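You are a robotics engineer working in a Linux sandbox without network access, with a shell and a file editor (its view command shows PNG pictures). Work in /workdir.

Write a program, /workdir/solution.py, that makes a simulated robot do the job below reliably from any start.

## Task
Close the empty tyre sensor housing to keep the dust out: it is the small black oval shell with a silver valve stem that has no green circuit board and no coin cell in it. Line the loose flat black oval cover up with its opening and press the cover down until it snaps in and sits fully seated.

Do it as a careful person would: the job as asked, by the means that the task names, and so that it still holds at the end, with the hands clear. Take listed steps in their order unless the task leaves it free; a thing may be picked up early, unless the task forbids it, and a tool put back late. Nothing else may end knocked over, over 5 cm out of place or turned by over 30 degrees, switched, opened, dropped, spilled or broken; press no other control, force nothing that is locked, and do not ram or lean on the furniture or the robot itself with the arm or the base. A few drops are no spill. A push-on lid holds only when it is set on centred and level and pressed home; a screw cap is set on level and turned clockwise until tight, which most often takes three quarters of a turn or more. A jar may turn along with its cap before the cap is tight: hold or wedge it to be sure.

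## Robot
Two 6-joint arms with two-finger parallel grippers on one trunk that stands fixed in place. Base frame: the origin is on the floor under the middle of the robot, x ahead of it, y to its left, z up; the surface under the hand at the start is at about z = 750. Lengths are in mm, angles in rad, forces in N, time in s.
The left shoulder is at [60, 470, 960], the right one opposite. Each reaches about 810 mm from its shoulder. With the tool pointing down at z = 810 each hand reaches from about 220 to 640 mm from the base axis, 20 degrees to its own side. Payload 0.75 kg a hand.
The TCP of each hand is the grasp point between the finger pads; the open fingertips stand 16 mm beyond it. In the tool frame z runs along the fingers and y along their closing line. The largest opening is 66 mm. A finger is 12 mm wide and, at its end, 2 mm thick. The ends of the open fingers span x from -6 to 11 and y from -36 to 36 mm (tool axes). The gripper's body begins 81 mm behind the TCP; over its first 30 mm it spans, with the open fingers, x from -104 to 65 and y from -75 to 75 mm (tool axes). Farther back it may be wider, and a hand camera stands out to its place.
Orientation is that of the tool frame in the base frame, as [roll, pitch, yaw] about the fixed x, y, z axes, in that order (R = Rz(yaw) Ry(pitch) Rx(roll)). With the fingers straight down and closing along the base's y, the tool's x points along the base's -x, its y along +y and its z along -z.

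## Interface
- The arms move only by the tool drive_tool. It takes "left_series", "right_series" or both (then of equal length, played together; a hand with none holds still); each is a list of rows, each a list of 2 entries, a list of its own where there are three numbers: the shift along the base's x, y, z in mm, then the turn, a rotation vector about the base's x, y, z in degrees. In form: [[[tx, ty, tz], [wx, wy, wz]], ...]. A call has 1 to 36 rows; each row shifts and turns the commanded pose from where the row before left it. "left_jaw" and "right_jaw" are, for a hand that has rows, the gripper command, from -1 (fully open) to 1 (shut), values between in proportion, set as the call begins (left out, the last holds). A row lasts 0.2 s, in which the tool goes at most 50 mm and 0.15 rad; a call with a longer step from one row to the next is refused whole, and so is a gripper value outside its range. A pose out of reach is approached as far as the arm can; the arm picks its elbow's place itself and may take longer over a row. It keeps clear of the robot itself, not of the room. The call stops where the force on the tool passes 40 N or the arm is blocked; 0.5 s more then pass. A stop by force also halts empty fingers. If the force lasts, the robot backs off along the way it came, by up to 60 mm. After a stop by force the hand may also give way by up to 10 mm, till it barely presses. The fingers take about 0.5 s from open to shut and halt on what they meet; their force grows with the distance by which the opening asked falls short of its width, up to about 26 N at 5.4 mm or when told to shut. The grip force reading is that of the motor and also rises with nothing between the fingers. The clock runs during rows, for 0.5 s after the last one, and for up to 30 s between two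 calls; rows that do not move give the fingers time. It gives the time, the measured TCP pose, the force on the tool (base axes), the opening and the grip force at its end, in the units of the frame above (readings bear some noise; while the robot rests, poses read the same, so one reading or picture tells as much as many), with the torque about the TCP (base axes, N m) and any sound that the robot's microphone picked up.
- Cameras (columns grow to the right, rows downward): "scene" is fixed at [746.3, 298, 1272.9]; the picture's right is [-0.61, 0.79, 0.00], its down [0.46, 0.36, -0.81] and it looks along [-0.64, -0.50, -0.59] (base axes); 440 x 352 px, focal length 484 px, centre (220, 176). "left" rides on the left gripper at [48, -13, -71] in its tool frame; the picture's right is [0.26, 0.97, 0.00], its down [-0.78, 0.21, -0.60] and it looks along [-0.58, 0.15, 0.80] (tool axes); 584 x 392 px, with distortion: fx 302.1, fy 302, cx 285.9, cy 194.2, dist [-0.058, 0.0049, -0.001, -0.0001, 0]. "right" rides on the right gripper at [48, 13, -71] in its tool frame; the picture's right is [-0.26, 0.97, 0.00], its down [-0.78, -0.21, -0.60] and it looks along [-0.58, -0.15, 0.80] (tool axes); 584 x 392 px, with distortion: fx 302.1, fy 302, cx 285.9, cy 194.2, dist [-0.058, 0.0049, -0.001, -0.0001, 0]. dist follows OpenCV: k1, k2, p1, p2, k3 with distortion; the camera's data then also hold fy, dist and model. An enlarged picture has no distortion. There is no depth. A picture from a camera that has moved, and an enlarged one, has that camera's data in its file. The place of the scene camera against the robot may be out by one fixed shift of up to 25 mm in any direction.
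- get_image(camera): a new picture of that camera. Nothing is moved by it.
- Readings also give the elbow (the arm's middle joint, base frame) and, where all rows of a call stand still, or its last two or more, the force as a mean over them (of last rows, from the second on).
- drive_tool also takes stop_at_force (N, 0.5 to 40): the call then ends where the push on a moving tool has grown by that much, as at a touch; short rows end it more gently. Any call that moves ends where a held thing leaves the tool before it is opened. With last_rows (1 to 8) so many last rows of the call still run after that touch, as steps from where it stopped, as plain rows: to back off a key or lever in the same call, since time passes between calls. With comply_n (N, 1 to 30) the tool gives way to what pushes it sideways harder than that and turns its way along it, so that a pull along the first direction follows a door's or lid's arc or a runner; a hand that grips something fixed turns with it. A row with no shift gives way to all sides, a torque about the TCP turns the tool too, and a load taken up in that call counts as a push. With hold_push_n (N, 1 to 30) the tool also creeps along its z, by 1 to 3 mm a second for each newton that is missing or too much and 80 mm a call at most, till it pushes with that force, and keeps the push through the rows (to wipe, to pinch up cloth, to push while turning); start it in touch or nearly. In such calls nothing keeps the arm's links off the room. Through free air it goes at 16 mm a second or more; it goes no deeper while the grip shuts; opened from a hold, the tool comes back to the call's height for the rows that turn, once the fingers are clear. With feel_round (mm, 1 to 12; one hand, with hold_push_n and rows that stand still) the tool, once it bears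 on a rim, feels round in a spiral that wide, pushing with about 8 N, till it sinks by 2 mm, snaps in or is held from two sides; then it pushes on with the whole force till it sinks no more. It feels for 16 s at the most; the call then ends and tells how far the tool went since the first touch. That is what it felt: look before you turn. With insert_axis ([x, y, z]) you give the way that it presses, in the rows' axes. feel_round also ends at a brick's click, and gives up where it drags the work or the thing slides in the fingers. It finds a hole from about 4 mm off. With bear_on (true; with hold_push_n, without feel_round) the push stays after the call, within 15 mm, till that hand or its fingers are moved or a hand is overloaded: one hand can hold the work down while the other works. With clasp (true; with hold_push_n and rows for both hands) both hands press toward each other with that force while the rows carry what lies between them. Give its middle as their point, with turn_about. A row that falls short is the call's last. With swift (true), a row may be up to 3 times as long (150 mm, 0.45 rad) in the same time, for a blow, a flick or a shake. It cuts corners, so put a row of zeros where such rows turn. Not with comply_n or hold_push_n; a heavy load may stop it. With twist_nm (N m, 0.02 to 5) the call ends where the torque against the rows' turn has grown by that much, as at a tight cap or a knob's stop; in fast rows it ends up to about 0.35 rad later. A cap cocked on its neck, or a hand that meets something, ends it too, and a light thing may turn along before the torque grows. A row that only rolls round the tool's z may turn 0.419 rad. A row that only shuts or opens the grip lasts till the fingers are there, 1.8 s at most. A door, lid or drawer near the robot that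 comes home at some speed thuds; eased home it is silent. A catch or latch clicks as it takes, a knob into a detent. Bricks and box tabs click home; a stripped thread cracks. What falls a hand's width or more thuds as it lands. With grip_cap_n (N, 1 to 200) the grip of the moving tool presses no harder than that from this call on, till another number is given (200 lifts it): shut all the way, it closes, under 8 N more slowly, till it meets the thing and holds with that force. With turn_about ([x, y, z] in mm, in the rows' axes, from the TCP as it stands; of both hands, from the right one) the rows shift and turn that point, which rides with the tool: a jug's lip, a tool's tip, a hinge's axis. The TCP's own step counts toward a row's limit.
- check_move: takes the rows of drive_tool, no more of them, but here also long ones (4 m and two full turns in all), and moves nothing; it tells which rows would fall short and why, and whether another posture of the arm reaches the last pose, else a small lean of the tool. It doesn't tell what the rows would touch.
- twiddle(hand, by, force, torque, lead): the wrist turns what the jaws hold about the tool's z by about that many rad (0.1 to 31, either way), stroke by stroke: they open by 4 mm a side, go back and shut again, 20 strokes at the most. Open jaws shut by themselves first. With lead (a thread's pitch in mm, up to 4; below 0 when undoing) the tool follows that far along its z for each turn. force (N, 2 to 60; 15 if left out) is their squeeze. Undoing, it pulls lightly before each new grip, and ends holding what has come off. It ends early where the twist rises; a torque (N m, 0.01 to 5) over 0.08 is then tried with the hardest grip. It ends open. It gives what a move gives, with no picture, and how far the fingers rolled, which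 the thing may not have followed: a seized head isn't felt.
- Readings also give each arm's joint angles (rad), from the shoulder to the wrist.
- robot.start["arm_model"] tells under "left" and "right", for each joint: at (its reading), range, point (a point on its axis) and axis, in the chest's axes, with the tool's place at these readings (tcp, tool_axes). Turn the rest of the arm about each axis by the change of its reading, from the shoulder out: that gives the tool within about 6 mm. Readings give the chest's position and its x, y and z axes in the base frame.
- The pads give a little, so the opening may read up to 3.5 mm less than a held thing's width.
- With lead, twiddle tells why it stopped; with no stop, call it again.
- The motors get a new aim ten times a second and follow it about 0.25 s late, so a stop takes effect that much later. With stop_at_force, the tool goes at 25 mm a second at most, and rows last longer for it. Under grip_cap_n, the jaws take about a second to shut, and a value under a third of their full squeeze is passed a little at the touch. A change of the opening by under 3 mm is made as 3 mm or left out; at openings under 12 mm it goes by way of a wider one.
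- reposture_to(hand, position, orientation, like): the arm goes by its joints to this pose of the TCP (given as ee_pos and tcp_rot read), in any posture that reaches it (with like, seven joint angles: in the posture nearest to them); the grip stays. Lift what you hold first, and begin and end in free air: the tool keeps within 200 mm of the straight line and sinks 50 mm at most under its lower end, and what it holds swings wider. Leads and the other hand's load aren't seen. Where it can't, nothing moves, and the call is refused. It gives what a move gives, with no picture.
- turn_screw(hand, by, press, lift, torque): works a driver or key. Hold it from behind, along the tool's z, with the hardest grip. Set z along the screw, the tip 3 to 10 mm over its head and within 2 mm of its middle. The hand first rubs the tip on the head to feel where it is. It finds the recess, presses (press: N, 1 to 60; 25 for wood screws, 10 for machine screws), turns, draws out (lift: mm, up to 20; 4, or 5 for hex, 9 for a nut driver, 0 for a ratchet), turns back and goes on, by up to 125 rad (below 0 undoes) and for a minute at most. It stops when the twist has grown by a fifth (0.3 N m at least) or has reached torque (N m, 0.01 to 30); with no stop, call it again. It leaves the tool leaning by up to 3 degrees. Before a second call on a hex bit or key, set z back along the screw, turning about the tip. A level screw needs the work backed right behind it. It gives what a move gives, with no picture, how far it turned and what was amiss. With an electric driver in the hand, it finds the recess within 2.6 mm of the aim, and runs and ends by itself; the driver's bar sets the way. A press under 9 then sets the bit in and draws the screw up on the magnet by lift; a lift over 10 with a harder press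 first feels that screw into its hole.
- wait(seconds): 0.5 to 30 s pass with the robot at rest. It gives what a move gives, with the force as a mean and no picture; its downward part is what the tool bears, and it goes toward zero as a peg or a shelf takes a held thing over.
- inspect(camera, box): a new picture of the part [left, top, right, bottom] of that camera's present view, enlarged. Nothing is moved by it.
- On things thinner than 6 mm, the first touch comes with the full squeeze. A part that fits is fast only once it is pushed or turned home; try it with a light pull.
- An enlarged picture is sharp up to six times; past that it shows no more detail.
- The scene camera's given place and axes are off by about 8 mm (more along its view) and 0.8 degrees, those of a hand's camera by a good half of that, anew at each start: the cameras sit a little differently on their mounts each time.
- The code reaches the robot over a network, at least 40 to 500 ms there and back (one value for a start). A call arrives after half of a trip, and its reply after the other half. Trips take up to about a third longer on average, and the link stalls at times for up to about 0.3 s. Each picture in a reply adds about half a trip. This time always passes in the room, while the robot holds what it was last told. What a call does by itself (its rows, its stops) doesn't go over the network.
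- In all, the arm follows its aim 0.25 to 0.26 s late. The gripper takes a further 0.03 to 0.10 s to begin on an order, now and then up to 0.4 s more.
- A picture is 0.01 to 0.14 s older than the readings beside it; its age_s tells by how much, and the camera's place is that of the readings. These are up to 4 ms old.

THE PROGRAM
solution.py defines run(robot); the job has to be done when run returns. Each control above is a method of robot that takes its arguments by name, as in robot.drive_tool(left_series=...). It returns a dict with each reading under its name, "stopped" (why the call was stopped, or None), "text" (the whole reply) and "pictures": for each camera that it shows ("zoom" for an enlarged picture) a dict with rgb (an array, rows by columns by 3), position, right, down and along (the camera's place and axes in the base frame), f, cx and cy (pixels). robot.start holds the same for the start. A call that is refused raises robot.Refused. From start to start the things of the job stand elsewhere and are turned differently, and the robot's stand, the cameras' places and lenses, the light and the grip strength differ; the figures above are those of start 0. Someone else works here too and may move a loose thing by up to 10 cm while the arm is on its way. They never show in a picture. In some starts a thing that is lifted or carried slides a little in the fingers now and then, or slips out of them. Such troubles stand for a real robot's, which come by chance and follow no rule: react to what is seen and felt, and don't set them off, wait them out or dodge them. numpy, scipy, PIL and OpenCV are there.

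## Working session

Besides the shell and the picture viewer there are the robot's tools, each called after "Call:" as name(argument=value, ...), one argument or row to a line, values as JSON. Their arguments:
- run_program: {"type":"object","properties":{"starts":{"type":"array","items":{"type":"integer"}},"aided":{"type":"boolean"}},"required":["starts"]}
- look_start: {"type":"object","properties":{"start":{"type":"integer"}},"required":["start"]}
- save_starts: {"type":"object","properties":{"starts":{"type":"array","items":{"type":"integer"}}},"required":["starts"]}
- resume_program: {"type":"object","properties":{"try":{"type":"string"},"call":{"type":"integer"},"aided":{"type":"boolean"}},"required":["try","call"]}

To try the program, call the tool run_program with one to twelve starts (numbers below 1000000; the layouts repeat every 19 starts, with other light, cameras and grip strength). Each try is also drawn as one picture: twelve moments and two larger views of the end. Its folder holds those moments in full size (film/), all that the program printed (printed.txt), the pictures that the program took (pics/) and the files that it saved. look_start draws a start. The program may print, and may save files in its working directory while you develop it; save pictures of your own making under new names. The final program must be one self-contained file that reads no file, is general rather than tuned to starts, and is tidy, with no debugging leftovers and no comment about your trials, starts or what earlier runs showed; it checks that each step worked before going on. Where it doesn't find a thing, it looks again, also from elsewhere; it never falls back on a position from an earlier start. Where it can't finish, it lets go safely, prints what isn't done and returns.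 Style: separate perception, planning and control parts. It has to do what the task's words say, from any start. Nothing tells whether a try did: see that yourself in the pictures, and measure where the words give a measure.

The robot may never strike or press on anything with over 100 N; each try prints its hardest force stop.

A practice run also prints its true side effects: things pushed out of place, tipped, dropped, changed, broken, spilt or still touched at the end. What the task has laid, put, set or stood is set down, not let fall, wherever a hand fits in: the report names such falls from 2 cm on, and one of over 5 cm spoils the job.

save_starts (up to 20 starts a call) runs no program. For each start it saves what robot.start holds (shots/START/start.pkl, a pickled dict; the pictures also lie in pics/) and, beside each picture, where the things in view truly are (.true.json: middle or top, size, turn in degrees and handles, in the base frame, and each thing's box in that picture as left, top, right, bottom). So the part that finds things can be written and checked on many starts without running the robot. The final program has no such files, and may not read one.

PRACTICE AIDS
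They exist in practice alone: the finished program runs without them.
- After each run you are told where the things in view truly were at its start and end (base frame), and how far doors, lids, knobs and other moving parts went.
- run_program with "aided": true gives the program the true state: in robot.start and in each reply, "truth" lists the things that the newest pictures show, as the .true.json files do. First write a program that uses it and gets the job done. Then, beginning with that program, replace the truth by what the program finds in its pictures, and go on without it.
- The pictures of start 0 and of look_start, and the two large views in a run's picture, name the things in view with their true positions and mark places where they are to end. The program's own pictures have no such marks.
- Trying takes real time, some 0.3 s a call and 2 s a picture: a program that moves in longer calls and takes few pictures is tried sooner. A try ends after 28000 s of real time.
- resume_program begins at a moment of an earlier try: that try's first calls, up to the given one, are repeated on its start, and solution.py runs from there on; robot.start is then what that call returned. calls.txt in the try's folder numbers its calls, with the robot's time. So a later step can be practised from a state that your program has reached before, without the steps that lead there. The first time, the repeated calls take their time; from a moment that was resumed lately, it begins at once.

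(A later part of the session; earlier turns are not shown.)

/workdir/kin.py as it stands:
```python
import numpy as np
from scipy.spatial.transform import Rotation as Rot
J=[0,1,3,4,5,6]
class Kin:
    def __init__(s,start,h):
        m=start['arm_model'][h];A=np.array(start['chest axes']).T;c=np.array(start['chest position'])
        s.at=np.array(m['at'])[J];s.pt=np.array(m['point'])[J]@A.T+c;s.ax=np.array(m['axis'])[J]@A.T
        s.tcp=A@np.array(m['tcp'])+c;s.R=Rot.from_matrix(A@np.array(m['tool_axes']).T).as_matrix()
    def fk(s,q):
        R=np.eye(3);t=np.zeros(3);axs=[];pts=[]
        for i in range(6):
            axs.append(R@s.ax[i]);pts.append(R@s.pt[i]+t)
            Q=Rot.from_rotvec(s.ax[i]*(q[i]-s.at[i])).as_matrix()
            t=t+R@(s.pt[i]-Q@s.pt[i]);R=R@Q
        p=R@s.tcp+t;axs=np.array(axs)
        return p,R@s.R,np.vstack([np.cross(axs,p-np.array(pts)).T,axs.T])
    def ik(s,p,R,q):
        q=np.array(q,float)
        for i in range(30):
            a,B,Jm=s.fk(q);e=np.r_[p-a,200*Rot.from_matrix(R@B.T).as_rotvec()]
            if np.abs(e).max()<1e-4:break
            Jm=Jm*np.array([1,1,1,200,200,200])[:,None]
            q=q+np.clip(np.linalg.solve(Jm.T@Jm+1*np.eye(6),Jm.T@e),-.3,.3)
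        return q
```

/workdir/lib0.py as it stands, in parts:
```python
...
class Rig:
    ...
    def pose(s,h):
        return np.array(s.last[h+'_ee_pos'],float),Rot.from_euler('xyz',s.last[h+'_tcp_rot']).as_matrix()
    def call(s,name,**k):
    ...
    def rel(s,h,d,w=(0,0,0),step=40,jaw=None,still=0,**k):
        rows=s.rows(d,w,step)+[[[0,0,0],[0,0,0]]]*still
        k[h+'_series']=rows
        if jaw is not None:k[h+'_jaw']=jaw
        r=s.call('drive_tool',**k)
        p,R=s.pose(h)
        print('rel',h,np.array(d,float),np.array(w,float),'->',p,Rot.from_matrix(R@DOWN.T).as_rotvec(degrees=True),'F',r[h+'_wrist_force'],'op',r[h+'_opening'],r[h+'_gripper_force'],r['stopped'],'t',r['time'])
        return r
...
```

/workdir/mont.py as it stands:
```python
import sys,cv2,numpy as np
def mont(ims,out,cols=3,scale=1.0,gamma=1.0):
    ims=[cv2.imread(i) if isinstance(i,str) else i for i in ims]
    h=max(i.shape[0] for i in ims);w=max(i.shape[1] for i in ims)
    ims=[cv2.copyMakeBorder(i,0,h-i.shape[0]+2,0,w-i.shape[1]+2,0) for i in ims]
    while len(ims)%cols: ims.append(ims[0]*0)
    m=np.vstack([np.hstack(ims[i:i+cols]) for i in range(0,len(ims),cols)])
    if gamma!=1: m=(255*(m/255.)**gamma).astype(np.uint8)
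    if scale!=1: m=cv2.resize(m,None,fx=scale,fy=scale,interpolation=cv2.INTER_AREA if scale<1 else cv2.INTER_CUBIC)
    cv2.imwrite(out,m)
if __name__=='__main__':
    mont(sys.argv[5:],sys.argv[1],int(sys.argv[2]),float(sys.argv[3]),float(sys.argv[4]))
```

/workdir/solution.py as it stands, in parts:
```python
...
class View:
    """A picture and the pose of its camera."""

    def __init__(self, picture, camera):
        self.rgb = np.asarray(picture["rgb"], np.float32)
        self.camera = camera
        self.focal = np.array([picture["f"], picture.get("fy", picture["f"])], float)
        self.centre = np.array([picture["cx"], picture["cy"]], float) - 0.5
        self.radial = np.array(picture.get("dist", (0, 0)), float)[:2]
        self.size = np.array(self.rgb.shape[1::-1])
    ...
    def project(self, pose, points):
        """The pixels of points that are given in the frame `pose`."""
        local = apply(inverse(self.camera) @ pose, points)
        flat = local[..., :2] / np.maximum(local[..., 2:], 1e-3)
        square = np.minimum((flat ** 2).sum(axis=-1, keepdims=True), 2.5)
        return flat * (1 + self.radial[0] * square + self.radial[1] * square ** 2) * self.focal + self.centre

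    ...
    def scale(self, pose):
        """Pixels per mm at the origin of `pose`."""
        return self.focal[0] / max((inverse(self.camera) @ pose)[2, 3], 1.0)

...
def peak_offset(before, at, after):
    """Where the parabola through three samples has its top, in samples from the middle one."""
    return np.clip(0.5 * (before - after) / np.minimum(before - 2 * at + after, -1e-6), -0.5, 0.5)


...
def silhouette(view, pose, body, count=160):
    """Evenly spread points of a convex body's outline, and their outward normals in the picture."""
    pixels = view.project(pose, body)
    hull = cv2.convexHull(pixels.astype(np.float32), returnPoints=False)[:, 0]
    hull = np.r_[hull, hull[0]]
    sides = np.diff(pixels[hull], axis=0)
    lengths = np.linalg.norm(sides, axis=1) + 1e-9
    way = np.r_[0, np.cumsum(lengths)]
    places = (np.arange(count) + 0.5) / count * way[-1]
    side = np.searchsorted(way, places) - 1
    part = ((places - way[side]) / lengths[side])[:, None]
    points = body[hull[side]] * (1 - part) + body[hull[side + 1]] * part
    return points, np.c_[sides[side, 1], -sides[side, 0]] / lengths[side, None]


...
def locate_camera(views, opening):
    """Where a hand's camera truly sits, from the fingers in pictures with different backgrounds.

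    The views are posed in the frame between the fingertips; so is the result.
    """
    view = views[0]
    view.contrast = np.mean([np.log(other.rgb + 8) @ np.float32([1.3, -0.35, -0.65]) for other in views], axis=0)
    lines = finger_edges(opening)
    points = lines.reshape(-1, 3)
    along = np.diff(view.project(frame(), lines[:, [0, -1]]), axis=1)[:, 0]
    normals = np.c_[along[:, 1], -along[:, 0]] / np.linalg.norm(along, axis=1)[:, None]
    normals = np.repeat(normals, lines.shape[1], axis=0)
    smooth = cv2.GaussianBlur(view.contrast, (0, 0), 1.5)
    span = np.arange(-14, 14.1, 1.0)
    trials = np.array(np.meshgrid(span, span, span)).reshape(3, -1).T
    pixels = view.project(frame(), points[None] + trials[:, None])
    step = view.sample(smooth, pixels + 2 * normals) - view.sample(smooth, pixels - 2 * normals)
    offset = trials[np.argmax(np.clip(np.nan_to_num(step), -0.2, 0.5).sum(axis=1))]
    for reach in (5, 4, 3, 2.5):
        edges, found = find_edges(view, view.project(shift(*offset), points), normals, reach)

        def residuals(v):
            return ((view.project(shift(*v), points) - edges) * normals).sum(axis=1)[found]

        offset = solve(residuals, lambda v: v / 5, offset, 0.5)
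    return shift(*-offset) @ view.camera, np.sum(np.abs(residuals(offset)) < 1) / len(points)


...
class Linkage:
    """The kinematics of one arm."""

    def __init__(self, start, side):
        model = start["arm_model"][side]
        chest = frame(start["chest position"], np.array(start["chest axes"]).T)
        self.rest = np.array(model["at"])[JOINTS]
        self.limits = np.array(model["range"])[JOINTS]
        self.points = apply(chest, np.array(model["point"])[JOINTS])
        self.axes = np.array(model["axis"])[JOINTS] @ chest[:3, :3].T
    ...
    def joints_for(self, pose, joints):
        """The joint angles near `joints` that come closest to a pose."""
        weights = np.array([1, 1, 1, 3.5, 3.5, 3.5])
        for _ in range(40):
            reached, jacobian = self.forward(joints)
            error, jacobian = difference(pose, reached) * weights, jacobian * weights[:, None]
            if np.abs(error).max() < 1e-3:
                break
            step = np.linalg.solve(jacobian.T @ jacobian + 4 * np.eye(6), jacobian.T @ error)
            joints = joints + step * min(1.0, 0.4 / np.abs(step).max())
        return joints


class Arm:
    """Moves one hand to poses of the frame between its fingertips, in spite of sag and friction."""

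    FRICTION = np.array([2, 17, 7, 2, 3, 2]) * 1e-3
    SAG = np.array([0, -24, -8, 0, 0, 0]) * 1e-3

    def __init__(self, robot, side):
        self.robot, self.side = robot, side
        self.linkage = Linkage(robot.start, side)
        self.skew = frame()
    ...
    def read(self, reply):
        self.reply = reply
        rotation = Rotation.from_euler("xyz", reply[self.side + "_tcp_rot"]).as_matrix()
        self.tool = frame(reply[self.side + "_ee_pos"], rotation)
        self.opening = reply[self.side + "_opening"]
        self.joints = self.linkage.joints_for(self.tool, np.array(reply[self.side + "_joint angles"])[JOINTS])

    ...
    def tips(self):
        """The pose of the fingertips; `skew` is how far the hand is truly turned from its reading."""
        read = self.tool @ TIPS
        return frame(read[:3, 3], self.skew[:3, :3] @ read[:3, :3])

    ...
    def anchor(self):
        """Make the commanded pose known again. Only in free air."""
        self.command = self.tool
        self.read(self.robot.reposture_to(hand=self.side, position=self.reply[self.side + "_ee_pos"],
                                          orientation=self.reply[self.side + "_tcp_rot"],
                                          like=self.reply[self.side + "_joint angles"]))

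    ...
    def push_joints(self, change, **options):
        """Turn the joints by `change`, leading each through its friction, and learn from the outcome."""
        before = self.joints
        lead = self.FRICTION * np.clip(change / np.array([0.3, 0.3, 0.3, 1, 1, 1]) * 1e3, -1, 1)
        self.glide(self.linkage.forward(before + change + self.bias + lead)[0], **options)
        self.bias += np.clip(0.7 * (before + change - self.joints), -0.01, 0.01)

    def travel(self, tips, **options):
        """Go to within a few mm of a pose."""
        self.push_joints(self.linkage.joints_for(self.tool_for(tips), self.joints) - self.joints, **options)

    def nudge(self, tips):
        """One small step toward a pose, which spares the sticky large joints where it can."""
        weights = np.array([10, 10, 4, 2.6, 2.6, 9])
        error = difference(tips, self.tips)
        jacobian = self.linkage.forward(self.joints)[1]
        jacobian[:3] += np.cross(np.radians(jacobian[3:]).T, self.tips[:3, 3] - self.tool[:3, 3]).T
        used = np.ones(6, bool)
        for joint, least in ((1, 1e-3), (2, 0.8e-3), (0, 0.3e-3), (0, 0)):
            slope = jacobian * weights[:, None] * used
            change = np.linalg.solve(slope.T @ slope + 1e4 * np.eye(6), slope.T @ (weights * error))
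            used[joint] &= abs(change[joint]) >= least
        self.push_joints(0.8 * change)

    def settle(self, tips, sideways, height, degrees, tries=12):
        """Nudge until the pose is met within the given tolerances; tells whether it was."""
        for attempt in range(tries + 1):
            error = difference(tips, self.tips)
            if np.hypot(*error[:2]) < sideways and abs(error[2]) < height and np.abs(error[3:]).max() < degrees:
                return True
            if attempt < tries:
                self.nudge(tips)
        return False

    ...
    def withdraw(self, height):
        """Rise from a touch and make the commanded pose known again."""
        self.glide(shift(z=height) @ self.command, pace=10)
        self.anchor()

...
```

View /workdir/v/a.png

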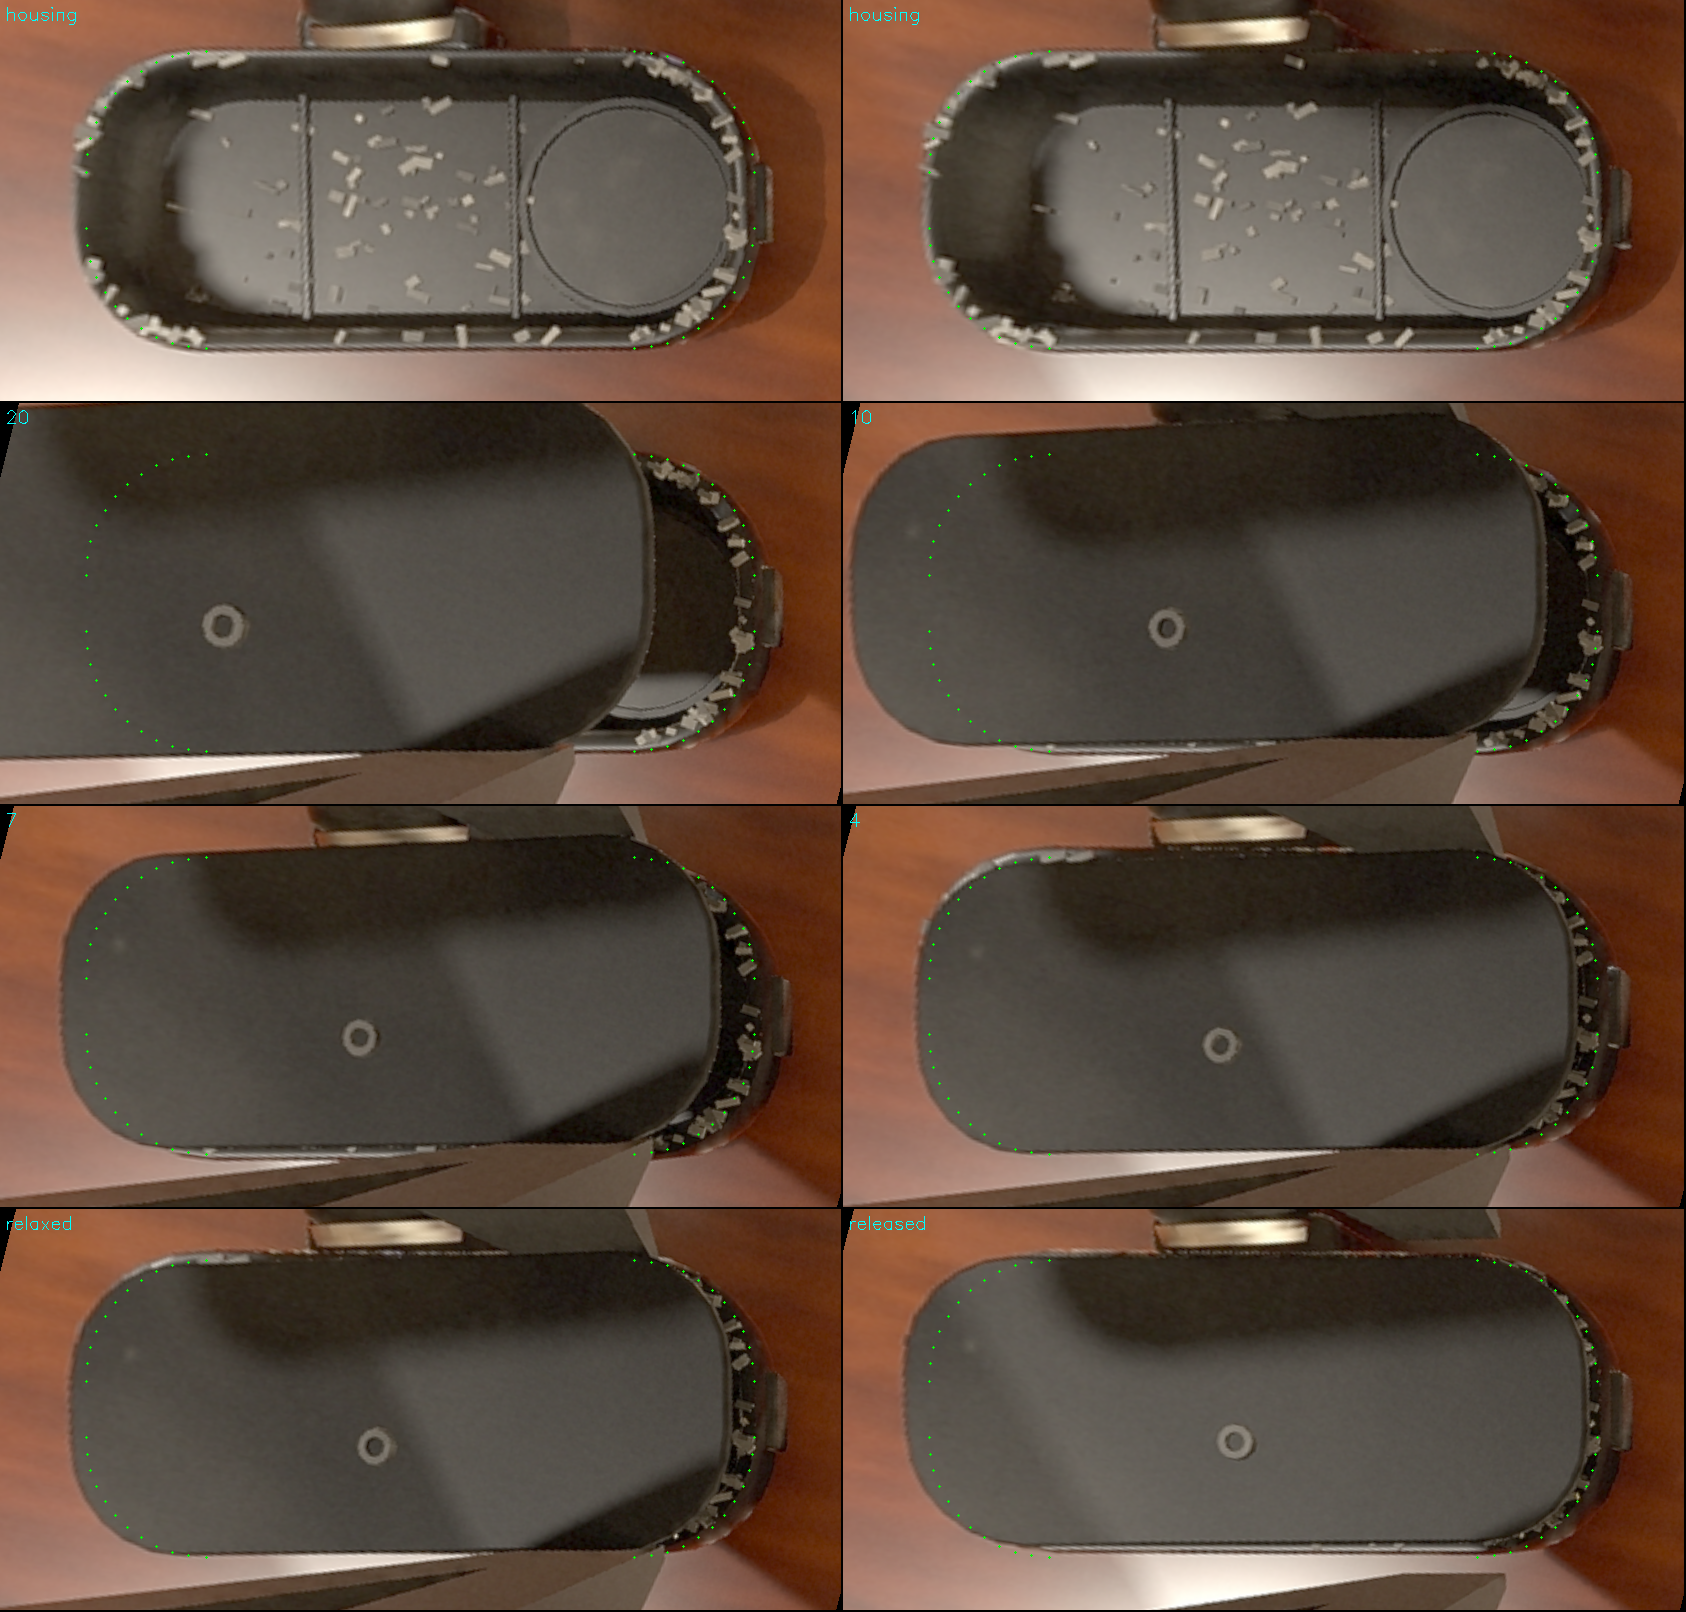

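```bash
cd /workdir && mkdir -p old && cp -r src old/src && mv an?.py cal*.py kin.py lib0.py sfm* vis0.py t?.py x?.py hs.pkl old/ && cp xlib.py dev.py sh.py old/ && rm src/* && cat > src/a_geom.py <<'E'
"""Closes the empty tyre sensor housing with the loose cover. Lengths are in mm, angles in degrees."""

from collections import namedtuple

import cv2
import numpy as np
from scipy.spatial.transform import Rotation

# ---------------------------------------------------------------- geometry

X, Y, Z = np.eye(3)


def frame(position=(0, 0, 0), rotation=None):
    """A rigid transform as a 4 x 4 matrix."""
    result = np.eye(4)
    result[:3, 3] = position
    if rotation is not None:
        result[:3, :3] = rotation
    return result


def turn(axis, degrees):
    return frame(rotation=Rotation.from_rotvec(axis * degrees, degrees=True).as_matrix())


def shift(x=0.0, y=0.0, z=0.0):
    return frame((x, y, z))


def inverse(pose):
    return frame(-pose[:3, :3].T @ pose[:3, 3], pose[:3, :3].T)


def apply(pose, points):
    return np.asarray(points) @ pose[:3, :3].T + pose[:3, 3]


def from_vector(vector):
    """A transform from a shift and a rotation vector."""
    return frame(vector[:3], cv2.Rodrigues(np.radians(vector[3:]))[0])


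def to_vector(pose):
    return np.r_[pose[:3, 3], Rotation.from_matrix(pose[:3, :3]).as_rotvec(degrees=True)]


def difference(target, current):
    """The shift and turn along the base axes from one pose to another."""
    return to_vector(frame(target[:3, 3] - current[:3, 3], target[:3, :3] @ current[:3, :3].T))


def heading(pose):
    return np.degrees(np.arctan2(pose[1, 0], pose[0, 0]))


def upright(x, y, z, degrees):
    return shift(x, y, z) @ turn(Z, degrees)


def level(pose):
    return upright(*pose[:3, 3], heading(pose))


def span(first, second):
    """The level distance between two poses."""
    return np.hypot(*(first[:2, 3] - second[:2, 3]))


def oval(length, width, radius, height=0.0):
    """Points round a level rectangle with rounded corners."""
    angle = np.linspace(0, np.pi / 2, 12)
    corner = np.c_[length / 2 - radius * (1 - np.cos(angle)), width / 2 - radius * (1 - np.sin(angle))]
    ring = np.vstack([corner, corner[::-1] * [-1, 1], -corner, corner[::-1] * [1, -1]])
    return np.c_[ring, np.full(len(ring), height)]


def oval_distance(points, length, width, radius):
    """How far points lie outside such a rectangle (negative inside), seen from above."""
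    beyond = np.abs(points[..., :2]) - [length / 2 - radius, width / 2 - radius]
    return np.linalg.norm(np.maximum(beyond, 0), axis=-1) + np.minimum(beyond.max(axis=-1), 0) - radius


def grid(half_x, half_y, step):
    """Points of a level raster round the origin; columns run along x and rows along y."""
    x, y = np.meshgrid(np.arange(-half_x, half_x + step / 2, step), np.arange(-half_y, half_y + step / 2, step))
    return np.dstack([x, y, np.zeros_like(x, float)])


# ---------------------------------------------------------------- the parts and the gripper

# A part's frame lies in the middle of its top, with x along its length and z up. `body` holds the
# corners of its convex shape; within `waist` of the middle, a valve stem may break its outline.
Part = namedtuple("Part", "name outline body height waist")


def make_part(name, outline, layers, height, waist):
    """A part from its outline (length, width, corner radius) and pairs of depth and inset."""
    length, width, radius = outline
    body = [oval(length - 2 * inset, width - 2 * inset, radius - inset, -depth) for depth, inset in layers]
    return Part(name, outline, np.vstack(body), height, waist)


COVER = make_part("cover", (65.0, 27.8, 11.1), [(0, 0), (0.9, 0), (2, 0.8)], 2.5, 0)
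HOUSING = make_part("housing", (66.8, 29.6, 12.0), [(0.2, 0), (3, 0.4), (8, 1.3), (10.5, 2.6)], 10.5, 12)
STEM_REACH = 55.0
TABLE_HEIGHT = 750.0

# The frame between the fingertips, in the tool frame: z up along the fingers, x toward the camera.
TIPS = shift(5.5, 0, 16) @ turn(X, 180)
FULL_OPENING = 66.0
E
cat > src/b_vision.py <<'E'


# ---------------------------------------------------------------- perception

class View:
    """A picture and the pose of its camera."""

    def __init__(self, picture, camera):
        self.rgb = np.asarray(picture["rgb"], np.float32)
        self.camera = camera
        self.focal = np.array([picture["f"], picture.get("fy", picture["f"])], float)
        self.centre = np.array([picture["cx"], picture["cy"]], float) - 0.5
        self.radial = np.array(picture.get("dist", (0, 0)), float)[:2]
        self.size = np.array(self.rgb.shape[1::-1])
        red, green = self.rgb[..., 0], self.rgb[..., 1]
        # Near 0 on black plastic and near 1 on the table, which is red or, in glare, bright.
        self.table = np.maximum(np.clip((red - green) / (red + green + 15) / 0.35, 0, 1),
                                np.clip((red - 170) / 80, 0, 1))
        self.contrast = self.table + 0.2 * np.log(red + 10)
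        self.free = np.ones(red.shape, np.float32)

    def project(self, pose, points):
        """The pixels of points that are given in the frame `pose`."""
        local = apply(inverse(self.camera) @ pose, points)
        flat = local[..., :2] / np.maximum(local[..., 2:], 1e-3)
        square = np.minimum((flat ** 2).sum(axis=-1, keepdims=True), 2.5)
        return flat * (1 + self.radial[0] * square + self.radial[1] * square ** 2) * self.focal + self.centre

    def scale(self, pose):
        """Pixels per mm at the origin of `pose`."""
        return self.focal[0] / max((inverse(self.camera) @ pose)[2, 3], 1.0)

    def sample(self, image, pixels):
        pixels = np.atleast_2d(pixels).astype(np.float32)
        return cv2.remap(image, pixels[..., 0], pixels[..., 1], cv2.INTER_LINEAR, borderValue=(np.nan,) * 4)

    def hide(self, pose, corners):
        """Mark what a convex body hides."""
        pixels = np.round(self.project(pose, corners)).astype(np.int32)
        cv2.fillConvexPoly(self.free, cv2.convexHull(pixels), 0)

    def shows(self, pixels):
        return self.sample(self.free, pixels).reshape(pixels.shape[:-1]) > 0.99


def camera_pose(picture):
    axes = np.array([picture["right"], picture["down"], picture["along"]]).T
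    return frame(picture["position"], Rotation.from_matrix(axes).as_matrix())


def peak_offset(before, at, after):
    """Where the parabola through three samples has its top, in samples from the middle one."""
    return np.clip(0.5 * (before - after) / np.minimum(before - 2 * at + after, -1e-6), -0.5, 0.5)


def find_edges(view, pixels, normals, reach):
    """The step from black plastic to table nearest to each pixel along its normal, and whether there is one."""
    steps = np.arange(-np.ceil(reach) - 4, np.ceil(reach) + 4.1, 0.5)
    tangents = np.c_[-normals[:, 1], normals[:, 0]]
    lines = pixels[:, None] + steps[None, :, None] * normals[:, None]
    values = np.mean([view.sample(view.contrast, lines + k * tangents[:, None]) for k in range(-2, 3)], axis=0)
    kernel = np.arange(-7, 8) * 0.5
    kernel = kernel * np.exp(-0.5 * (kernel / 1.3) ** 2)
    kernel /= kernel[kernel > 0].sum()
    strength = np.nan_to_num(np.lib.stride_tricks.sliding_window_view(values, 15, axis=1) @ kernel)
    steps = steps[7:-7]
    best = np.argmax((strength * np.exp(-0.5 * (steps / reach) ** 2))[:, 1:-1], axis=1) + 1
    before, at, after = (strength[np.arange(len(best)), best + k] for k in (-1, 0, 1))
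    offset = steps[best] + 0.5 * peak_offset(before, at, after)
    return pixels + offset[:, None] * normals, (at >= before) & (at >= after) & (at > 0.15)


def silhouette(view, pose, body, count=160):
    """Evenly spread points of a convex body's outline, and their outward normals in the picture."""
    pixels = view.project(pose, body)
    hull = cv2.convexHull(pixels.astype(np.float32), returnPoints=False)[:, 0]
    hull = np.r_[hull, hull[0]]
    sides = np.diff(pixels[hull], axis=0)
    lengths = np.linalg.norm(sides, axis=1) + 1e-9
    way = np.r_[0, np.cumsum(lengths)]
    places = (np.arange(count) + 0.5) / count * way[-1]
    side = np.searchsorted(way, places) - 1
    part = ((places - way[side]) / lengths[side])[:, None]
    points = body[hull[side]] * (1 - part) + body[hull[side + 1]] * part
    return points, np.c_[sides[side, 1], -sides[side, 0]] / lengths[side, None]


def solve(residuals, start, spread, noise):
    """Robust least squares for values that are expected within about `spread` of zero."""
    values = np.array(start, float)
    stiffness = np.eye(len(values)) / np.square(spread)
    for _ in range(6):
        misfit = residuals(values) / noise
        slope = np.array([residuals(values + d) / noise - misfit for d in np.eye(len(values)) * 1e-3]) / 1e-3
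        weighted = slope / (1 + (misfit / 2) ** 2)
        step = np.linalg.solve(weighted @ slope.T + stiffness, weighted @ misfit + stiffness @ values)
        values -= step
        if np.abs(step).max() < 0.005:
            break
    return values


def fit_outline(view, part, guess, spread, reaches, up_to=np.inf):
    """Fit a part's outline to the picture; gives its pose and the share of the outline that was found.

    `spread` tells how far the guess may be off along and about its own axes, `reaches` how far to
    search in each round, and `up_to` up to which x of the part the outline is used.
    """
    values, scale, share = np.zeros(6), view.scale(guess), 0.0
    for reach in reaches:
        reach = max(reach * scale, 2.0)
        pose = guess @ from_vector(values)
        points, normals = silhouette(view, pose, part.body)
        pixels = view.project(pose, points)
        usable = view.shows(pixels) & (np.abs(points[:, 0]) >= part.waist) & (points[:, 0] <= up_to)
        edges, found = find_edges(view, pixels, normals, reach)
        found &= usable
        if found.sum() < 12:
            return pose, 0.0
        points, normals, edges = points[found], normals[found], edges[found]

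        def residuals(v):
            return ((view.project(guess @ from_vector(v), points) - edges) * normals).sum(axis=1)

        values = solve(residuals, values, spread, max(reach / 5, 0.6))
        share = np.sum(np.abs(residuals(values)) < max(1.2, 0.3 * scale)) / usable.sum()
    return guess @ from_vector(values), share


def search_ovals(view, plane, reach, angles, step, count):
    """The poses on a plane, within `reach` of its origin, that look most like a black oval on the table."""
    half = np.ceil((COVER.outline[0] / 2 + 6) / step) * step
    places = grid(reach[0] + half, reach[1] + half, step)
    pixels = view.project(plane, places)
    top = np.where(view.shows(pixels), view.sample(view.table, pixels) - 0.5, 0).astype(np.float32)
    layers = []
    for angle in angles:
        distance = oval_distance(apply(turn(Z, -angle), grid(half, half, step)), *COVER.outline) - 0.5
        inside = (distance < 0) * np.where(distance > -5, 3.0, 1.0)
        outside = 1.0 * ((distance > 0) & (distance < 5))
        kernel = outside / outside.sum() - inside / inside.sum()
        layers.append(cv2.matchTemplate(top, kernel.astype(np.float32), cv2.TM_CCORR))
    border = int(half / step)
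    places, scores, best = places[border:-border, border:-border], np.max(layers, axis=0), np.argmax(layers, axis=0)
    poses = []
    while len(poses) < count and scores.max() > 0.2:
        peak = np.unravel_index(scores.argmax(), scores.shape)
        poses.append(plane @ upright(*places[peak], angles[best[peak]]))
        scores[np.linalg.norm(places - places[peak], axis=-1) < 40] = 0
    return poses


def measure(view, part, guess, reach):
    """A part's pose from a guess that is off by up to `reach`, or None where it isn't to be seen."""
    for pose in search_ovals(view, guess, (reach, reach), range(-15, 16, 3), 1.0, 1):
        pose, share = fit_outline(view, part, pose, np.array([3, 3, 8, 3, 3, 3]), (3, 1.5, 0.7, 0.5))
        if share > 0.4:
            return pose
    return None


def finger_edges(opening):
    """Points along the end and the far edge of each finger, in the frame between the fingertips."""
    lines = np.array([[(5.2, -0.2, 0), (-5.9, -0.2, 0)], [(-5.9, -0.2, 0), (-13.7, 2.1, 22)]]) + [0, opening / 2, 0]
    lines = np.vstack([lines, lines[:, ::-1] * [1, -1, 1]])
    part = np.linspace(0.1, 0.9, 12)[None, :, None]
    return lines[:, :1] * (1 - part) + lines[:, 1:] * part


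def finger_bodies(opening):
    """The corners of both fingers with a small margin, in the frame between the fingertips."""
    corners = np.array([(5.6, -0.6, -0.4), (-6.3, -0.6, -0.4), (5.6, 2.4, -0.4), (-6.3, 2.4, -0.4),
                        (14, -0.6, 50), (-25, -0.6, 50), (14, 26, 50), (-25, 26, 50)]) + [0, opening / 2, 0]
    return corners, corners * [1, -1, 1]


def locate_camera(pictures, mount, opening):
    """Where a hand's camera truly sits, from the open fingers in pictures with different backgrounds."""
    view = View(pictures[0], mount)
    view.contrast = np.mean([np.log(np.float32(picture["rgb"]) + 8) @ np.float32([1.3, -0.35, -0.65])
                             for picture in pictures], axis=0)
    lines = finger_edges(opening)
    points = lines.reshape(-1, 3)
    along = np.diff(view.project(frame(), lines[:, [0, -1]]), axis=1)[:, 0]
    normals = np.c_[along[:, 1], -along[:, 0]] / np.linalg.norm(along, axis=1)[:, None]
    normals = np.repeat(normals, lines.shape[1], axis=0)
    smooth = cv2.GaussianBlur(view.contrast, (0, 0), 1.5)
    trials = np.mgrid[-14:15, -14:15, -14:15].reshape(3, -1).T
    pixels = view.project(frame(), points[None] + trials[:, None])
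    step = view.sample(smooth, pixels + 2 * normals) - view.sample(smooth, pixels - 2 * normals)
    offset = trials[np.argmax(np.clip(np.nan_to_num(step), -0.2, 0.5).sum(axis=1))]
    for reach in (5, 4, 3, 2.5):
        edges, found = find_edges(view, view.project(shift(*offset), points), normals, reach)

        def residuals(v):
            return ((view.project(shift(*v), points) - edges) * normals).sum(axis=1)[found]

        offset = solve(residuals, offset, 5.0, 0.5)
    return shift(*-offset) @ mount
E
cat > src/d_arm.py <<'E'


# ---------------------------------------------------------------- control

JOINTS = [0, 1, 3, 4, 5, 6]
STILL = [[0.0, 0.0, 0.0], [0.0, 0.0, 0.0]]


class Setback(Exception):
    """A step didn't work, so the job has to begin anew from what can be seen."""


class Linkage:
    """The kinematics of one arm."""

    def __init__(self, start, side):
        model = start["arm_model"][side]
        chest = frame(start["chest position"], np.array(start["chest axes"]).T)
        self.rest = np.array(model["at"])[JOINTS]
        self.points = apply(chest, np.array(model["point"])[JOINTS])
        self.axes = np.array(model["axis"])[JOINTS] @ chest[:3, :3].T
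        self.axes /= np.linalg.norm(self.axes, axis=1, keepdims=True)
        rotation = Rotation.from_matrix(chest[:3, :3] @ np.array(model["tool_axes"]).T).as_matrix()
        self.tool = frame(apply(chest, model["tcp"]), rotation)

    def forward(self, joints):
        """The tool's pose, and how it shifts and turns for each rad of each joint."""
        pose, axes, points = frame(), [], []
        for axis, point, angle in zip(self.axes, self.points, joints - self.rest):
            axes.append(pose[:3, :3] @ axis)
            points.append(apply(pose, point))
            rotation = cv2.Rodrigues(axis * angle)[0]
            pose = pose @ frame(point - rotation @ point, rotation)
        pose = pose @ self.tool
        return pose, np.vstack([np.cross(axes, pose[:3, 3] - np.array(points)).T, np.degrees(axes).T])

    def joints_for(self, pose, joints):
        """The joint angles near `joints` that come closest to a pose."""
        weights = np.array([1, 1, 1, 3.5, 3.5, 3.5])
        for _ in range(60):
            reached, jacobian = self.forward(joints)
            error, jacobian = difference(pose, reached) * weights, jacobian * weights[:, None]
            if np.abs(error).max() < 1e-3:
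                break
            step = np.linalg.solve(jacobian.T @ jacobian + 4 * np.eye(6), jacobian.T @ error)
            joints = joints + step * min(1.0, 0.4 / np.abs(step).max())
        return joints


class Arm:
    """Moves one hand to poses of the frame between its fingertips, in spite of sag and friction."""

    # How far each joint's command has to lead before the joint moves, and how far it sags (rad).
    FRICTION = np.array([2, 17, 7, 2, 3, 2]) * 1e-3
    SAG = np.array([0, -24, -8, 0, 0, 0]) * 1e-3

    def __init__(self, robot, side):
        self.robot, self.side = robot, side
        self.linkage = Linkage(robot.start, side)
        self.shoulder = frame(self.linkage.points[1])
        self.skew = frame()
        self.bias = self.SAG.copy()
        self.read(robot.start)
        self.command = self.tool

    def read(self, reply):
        self.reply = reply
        rotation = Rotation.from_euler("xyz", reply[self.side + "_tcp_rot"]).as_matrix()
        self.tool = frame(reply[self.side + "_ee_pos"], rotation)
        self.opening = reply[self.side + "_opening"]
        self.joints = self.linkage.joints_for(self.tool, np.array(reply[self.side + "_joint angles"])[JOINTS])

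    @property
    def tips(self):
        """The pose of the fingertips; `skew` is how far the hand is truly turned from its reading."""
        read = self.tool @ TIPS
        return frame(read[:3, 3], self.skew[:3, :3] @ read[:3, :3])

    def tool_for(self, tips):
        return frame(tips[:3, 3], self.skew[:3, :3].T @ tips[:3, :3]) @ inverse(TIPS)

    def level_by(self, pose):
        """Correct the skew by the measured pose of a thing that lies level; gives its pose afterwards."""
        seen = inverse(self.tips) @ pose
        self.skew = frame(rotation=(level(pose) @ inverse(pose))[:3, :3]) @ self.skew
        return level(self.tips @ seen)

    def anchor(self):
        """Make the commanded pose known again. Only in free air."""
        self.command = self.tool
        self.read(self.robot.reposture_to(hand=self.side, position=self.reply[self.side + "_ee_pos"],
                                          orientation=self.reply[self.side + "_tcp_rot"],
                                          like=self.reply[self.side + "_joint angles"]))

    def drive(self, rows, opening=None, **options):
        options[self.side + "_series"] = rows
        if opening is not None:
            options[self.side + "_jaw"] = float(np.clip(1 - 2 * opening / FULL_OPENING, -1, 1))
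        self.read(self.robot.drive_tool(**options))
        if self.reply["stopped"]:
            raise Setback(f"the {self.side} arm stopped: {self.reply['stopped']}")

    def glide(self, commands, opening=None):
        """Take the commanded pose along straight lines through the given poses."""
        rows = []
        for command in commands:
            step = difference(command, self.command)
            count = int(np.ceil(max(np.linalg.norm(step[:3]) / 40, np.linalg.norm(step[3:]) / 8, 1)))
            rows += [[list(step[:3] / count), list(step[3:] / count)]] * count
            self.command = command
        rows.append(STILL)
        for first in range(0, len(rows), 36):
            self.drive(rows[first:first + 36], opening)

    def push_joints(self, change, opening=None):
        """Turn the joints by `change`, leading each through its friction, and learn from the outcome."""
        goal = self.joints + change
        lead = self.bias + self.FRICTION * np.clip(change / np.array([0.3, 0.3, 0.3, 1, 1, 1]) * 1e3, -1, 1)
        way = [goal] if np.abs(change).max() < 0.1 else [self.joints, goal]
        if abs(change[5]) > 2:
            way.insert(1, goal - change / 2)
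        self.glide([self.linkage.forward(joints + lead)[0] for joints in way], opening)
        self.bias += np.clip(0.7 * (goal - self.joints), -0.01, 0.01)

    def travel(self, tips, opening=None):
        """Go to within a few mm of a pose."""
        goal = self.linkage.joints_for(self.tool_for(tips), self.joints)
        goal[5] = (goal[5] + np.pi) % (2 * np.pi) - np.pi
        self.push_joints(goal - self.joints, opening)
        if np.linalg.norm(difference(tips, self.tips)[:3]) > 20:
            raise Setback(f"the {self.side} arm fell short")

    def nudge(self, tips):
        """One small step toward a pose, which spares the sticky large joints where it can."""
        weights = np.array([10, 10, 4, 2.6, 2.6, 9])
        error = difference(tips, self.tips)
        jacobian = self.linkage.forward(self.joints)[1]
        jacobian[:3] += np.cross(np.radians(jacobian[3:]).T, self.tips[:3, 3] - self.tool[:3, 3]).T
        used = np.ones(6, bool)
        for joint, least in ((1, 1e-3), (2, 0.8e-3), (0, 0.3e-3), (0, 0)):
            slope = jacobian * weights[:, None] * used
            change = np.linalg.solve(slope.T @ slope + 1e4 * np.eye(6), slope.T @ (weights * error))
            used[joint] &= abs(change[joint]) >= least
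        self.push_joints(0.8 * change)

    def settle(self, tips, sideways, height, degrees, tries=12):
        """Nudge until the pose is met within the given tolerances; tells whether it was."""
        for attempt in range(tries + 1):
            error = difference(tips, self.tips)
            if np.hypot(*error[:2]) < sideways and abs(error[2]) < height and np.abs(error[3:]).max() < degrees:
                return True
            if attempt < tries:
                self.nudge(tips)
        return False

    def relax(self):
        """Take the lead off the joints, so that they don't creep on."""
        self.push_joints(np.zeros(6))

    def grip(self, opening):
        self.drive([STILL] * 3, opening)

    def bear_down(self, force, rows=8, slide=(0, 0, 0)):
        """Creep along the fingers until they press with `force`, shifting by `slide` in the first half."""
        self.drive([[list(np.divide(slide, rows // 2)), STILL[1]]] * (rows // 2) + [STILL] * (rows // 2),
                   hold_push_n=force)

    def withdraw(self, height, slide=(0, 0, 0)):
        """Rise from a touch and make the commanded pose known again."""
        count = int(np.ceil(height / 10))
        self.drive([[list((slide + Z * height) / count), STILL[1]]] * count + [STILL])
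        self.anchor()


class Hand(Arm):
    """An arm together with its camera."""

    def __init__(self, robot, side):
        super().__init__(robot, side)
        self.start_picture = robot.start["pictures"][side]
        self.mount = inverse(self.tips) @ camera_pose(self.start_picture)

    def picture(self):
        return self.robot.get_image(camera=self.side)["pictures"][self.side]

    def view(self, picture):
        view = View(picture, self.tips @ self.mount)
        for finger in finger_bodies(self.opening):
            view.hide(self.tips, finger)
        return view

    def close_up(self, pose, margin):
        """An enlarged view of a part at `pose` and of `margin` round it."""
        whole = View(self.start_picture, self.tips @ self.mount)
        pixels = whole.project(pose, oval(*np.add(HOUSING.outline, [2 * margin, 2 * margin, 0])))
        box = np.r_[np.clip(pixels.min(axis=0), 0, whole.size - 30), np.clip(pixels.max(axis=0), 30, whole.size)]
        return self.view(self.robot.inspect(camera=self.side, box=[int(side) for side in box])["pictures"]["zoom"])
E
cat > mk.sh <<'E'
#!/bin/bash
cat src/[a-z]_*.py "$@" > solution.py
E
cat > xlib.py <<'E'

import pickle,time
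np.set_printoptions(precision=2,suppress=True,linewidth=190)
LOG=[]
TAG=['']
_view=Hand.view
def _logged_view(self,picture):
    import inspect as _i
    v=_view(self,picture)
    tag=' '.join(f.function for f in _i.stack(0)[1:4] if f.function not in('close_up','run'))
    ok,jpg=cv2.imencode('.png',picture['rgb'])
    LOG.append(dict(tag=tag,pic=dict(picture,rgb=jpg),tips=self.tips,tool=self.tool,cam=self.mount,opening=self.opening,side=self.side,truth=getattr(self.robot,'truth',None)))
    v.entry=LOG[-1];v.index=len(LOG)-1
    return v
Hand.view=_logged_view
class Proxy:
    def __init__(s,r): s.r=r;s.start=r.start;s.Refused=r.Refused;s.truth=None;s.calls=0
    def __getattr__(s,n):
        def f(**k):
            a=getattr(s.r,n)(**k);s.calls+=1
            if a.get('truth'): s.truth=[t for t in a['truth'] if t['name'] in('sensor cover','empty sensor housing')]
            ex=[l for l in a['text'].split('\n') if l.startswith(('heard','stopped'))]
            if ex or a['stopped']: print('   call',s.calls,n,ex,a['stopped'])
            return a
        return f
def dump(): pickle.dump(LOG,open('log.pkl','wb'))
E
cat > x1.py <<'E'
def run(robot):
  robot=Proxy(robot)
  try:
    hands=[Hand(robot,s) for s in('left','right')]
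    for h in hands: h.anchor()
    for h,s in zip(hands,(1,-1)):
        h.travel(upright(250,150*s,980,180));ps=[h.start_picture,h.picture()];m=h.mount
        h.mount=locate_camera(ps,m,h.opening);print(h.side,h.mount[:3,3]-m[:3,3],[locate_camera([p],m,66)[:3,3]-m[:3,3] for p in ps])
        v=h.view(ps[1])
        for g in search_ovals(v,shift(500,0,756),(270,350),range(0,180,12),2.0,4):
            z=h.close_up(g,32);z.entry['guess']=g;print(z.index,to_vector(g))
  finally: dump()
E
cat > dev.py <<'E'
import pickle,json,glob,sys
src=''.join(open(f).read() for f in sorted(glob.glob('/workdir/src/[a-z]_*.py')))
exec(src)
from mont import mont
np.set_printoptions(precision=2,suppress=True,linewidth=190)
def toolpose(r,h): return frame(r[h+'_ee_pos'],Rotation.from_euler('xyz',r[h+'_tcp_rot']).as_matrix())
def bgr(rgb,g=.65): return np.ascontiguousarray((255*(np.nan_to_num(rgb)[:,:,::-1]/255.)**g).astype(np.uint8))
def draw(view,uv,col=(0,255,0),im=None,r=12):
    if im is None: im=bgr(view.rgb)
    for u in np.reshape(uv,(-1,2)): cv2.circle(im,(int(u[0]*16),int(u[1]*16)),r,col,-1,cv2.LINE_AA,4)
    return im
def truths(s):
    T={}
    for c in ['scene','left','right']:
        for t in json.load(open(f'shots/{s}/pics/000_{c}.true.json'))['things']: T.setdefault(t['name'],t)
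    return T
def load(run):
    L=pickle.load(open(glob.glob(f'/workdir/runs/{run}*/log.pkl')[0],'rb'))
    for e in L: e['pic']['rgb']=cv2.imdecode(e['pic']['rgb'],1)
    return L
def view_of(e):
    v=View(e['pic'],e['tips']@e['cam'])
    for f in finger_bodies(e['opening']): v.hide(e['tips'],f)
    return v
def label(im,t): cv2.putText(im,t,(5,20),0,.6,(255,255,0),1);return im
E
cat > sh.py <<'E'
from dev import *
L=load(sys.argv[1]);sl=eval('np.r_[%s]'%sys.argv[2]) if len(sys.argv)>2 and sys.argv[2]!=':' else range(len(L))
o=[]
for i in sl:
    if i>=len(L): break
    e=L[i];im=label(bgr(e['pic']['rgb']),f"{i} {e['side'][0]} {e['tag']}");v=view_of(e)
    for part,pose in e.get('fits',[]): draw(v,v.project(pose,silhouette(v,pose,(COVER if part=='cover' else HOUSING).body,50)[0]),im=im,r=16,col=(0,255,0) if part=='cover' else (255,255,0))
    o.append(im)
mont(o,'v/a.png',int(sys.argv[3]) if len(sys.argv)>3 else 4,float(sys.argv[4]) if len(sys.argv)>4 else .7)
E
./mk.sh xlib.py x1.py && python3 - <<'E'
from dev import *
for s in range(19):
    d=pickle.load(open(f'shots/{s}/start.pkl','rb'));r=[]
    for h in('left','right'):
        p=d['pictures'][h];cam=inverse(toolpose(d,h)@TIPS)@camera_pose(p)
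        r+=[locate_camera([p],cam,66)[:3,3]-cam[:3,3]]
    print(s,*r)
print(Linkage(d,'left').points)
E
```

```text
0 [-7.2  -0.7  -8.78] [ 4.61 -1.68  1.6 ]
1 [ 2.23 -1.42  2.54] [ 1.15  1.21 -5.44]
2 [-0.35 -1.97  7.57] [ 3.06 -0.75  1.11]
3 [-2.54 -5.9  -6.43] [ 7.57 -3.17  5.18]
4 [2.31 1.75 5.71] [-1.44  0.8  -7.85]
5 [ 1.44 -0.9  -2.53] [-0.68 -4.86  0.59]
6 [ 1.18  0.61 -0.67] [ 1.7  -0.23 -1.55]
7 [ 8.2  -1.99  8.52] [-2.93 -2.05 -4.68]
8 [-0.25 -4.14  0.08] [-0.25  0.63  2.93]
9 [ 8.43 -3.18 -1.81] [6.2  0.39 4.85]
10 [-3.86  1.81 -2.85] [-6.17  3.7  -4.35]
11 [-3.11 -6.99 -4.9 ] [-0.78  9.06 -4.05]
12 [-7.21  0.89 -2.82] [ 7.56 -1.84  5.53]
13 [-0.66  4.34 -6.54] [ 5.69 -8.32  0.49]
14 [-1.86 -2.96 -3.5 ] [-11.32   1.84 -11.93]
15 [7.24 1.66 5.6 ] [ 2.05  1.68 -1.99]
16 [-1.65 -0.16 -4.24] [11.22 -5.59  6.45]
17 [-1.68  0.93  2.75] [ 3.15 -4.77 -0.43]
18 [2.18 8.5  3.74] [ 5.8  -1.23  3.18]
[[  60.09  469.89  912.1 ]
 [  60.09  469.89  960.1 ]
 [ 132.57  341.27 1228.  ]
 [ 230.43  167.75 1245.6 ]
 [ 279.42   81.04 1254.5 ]
 [ 278.82   82.14 1149.7 ]]
```

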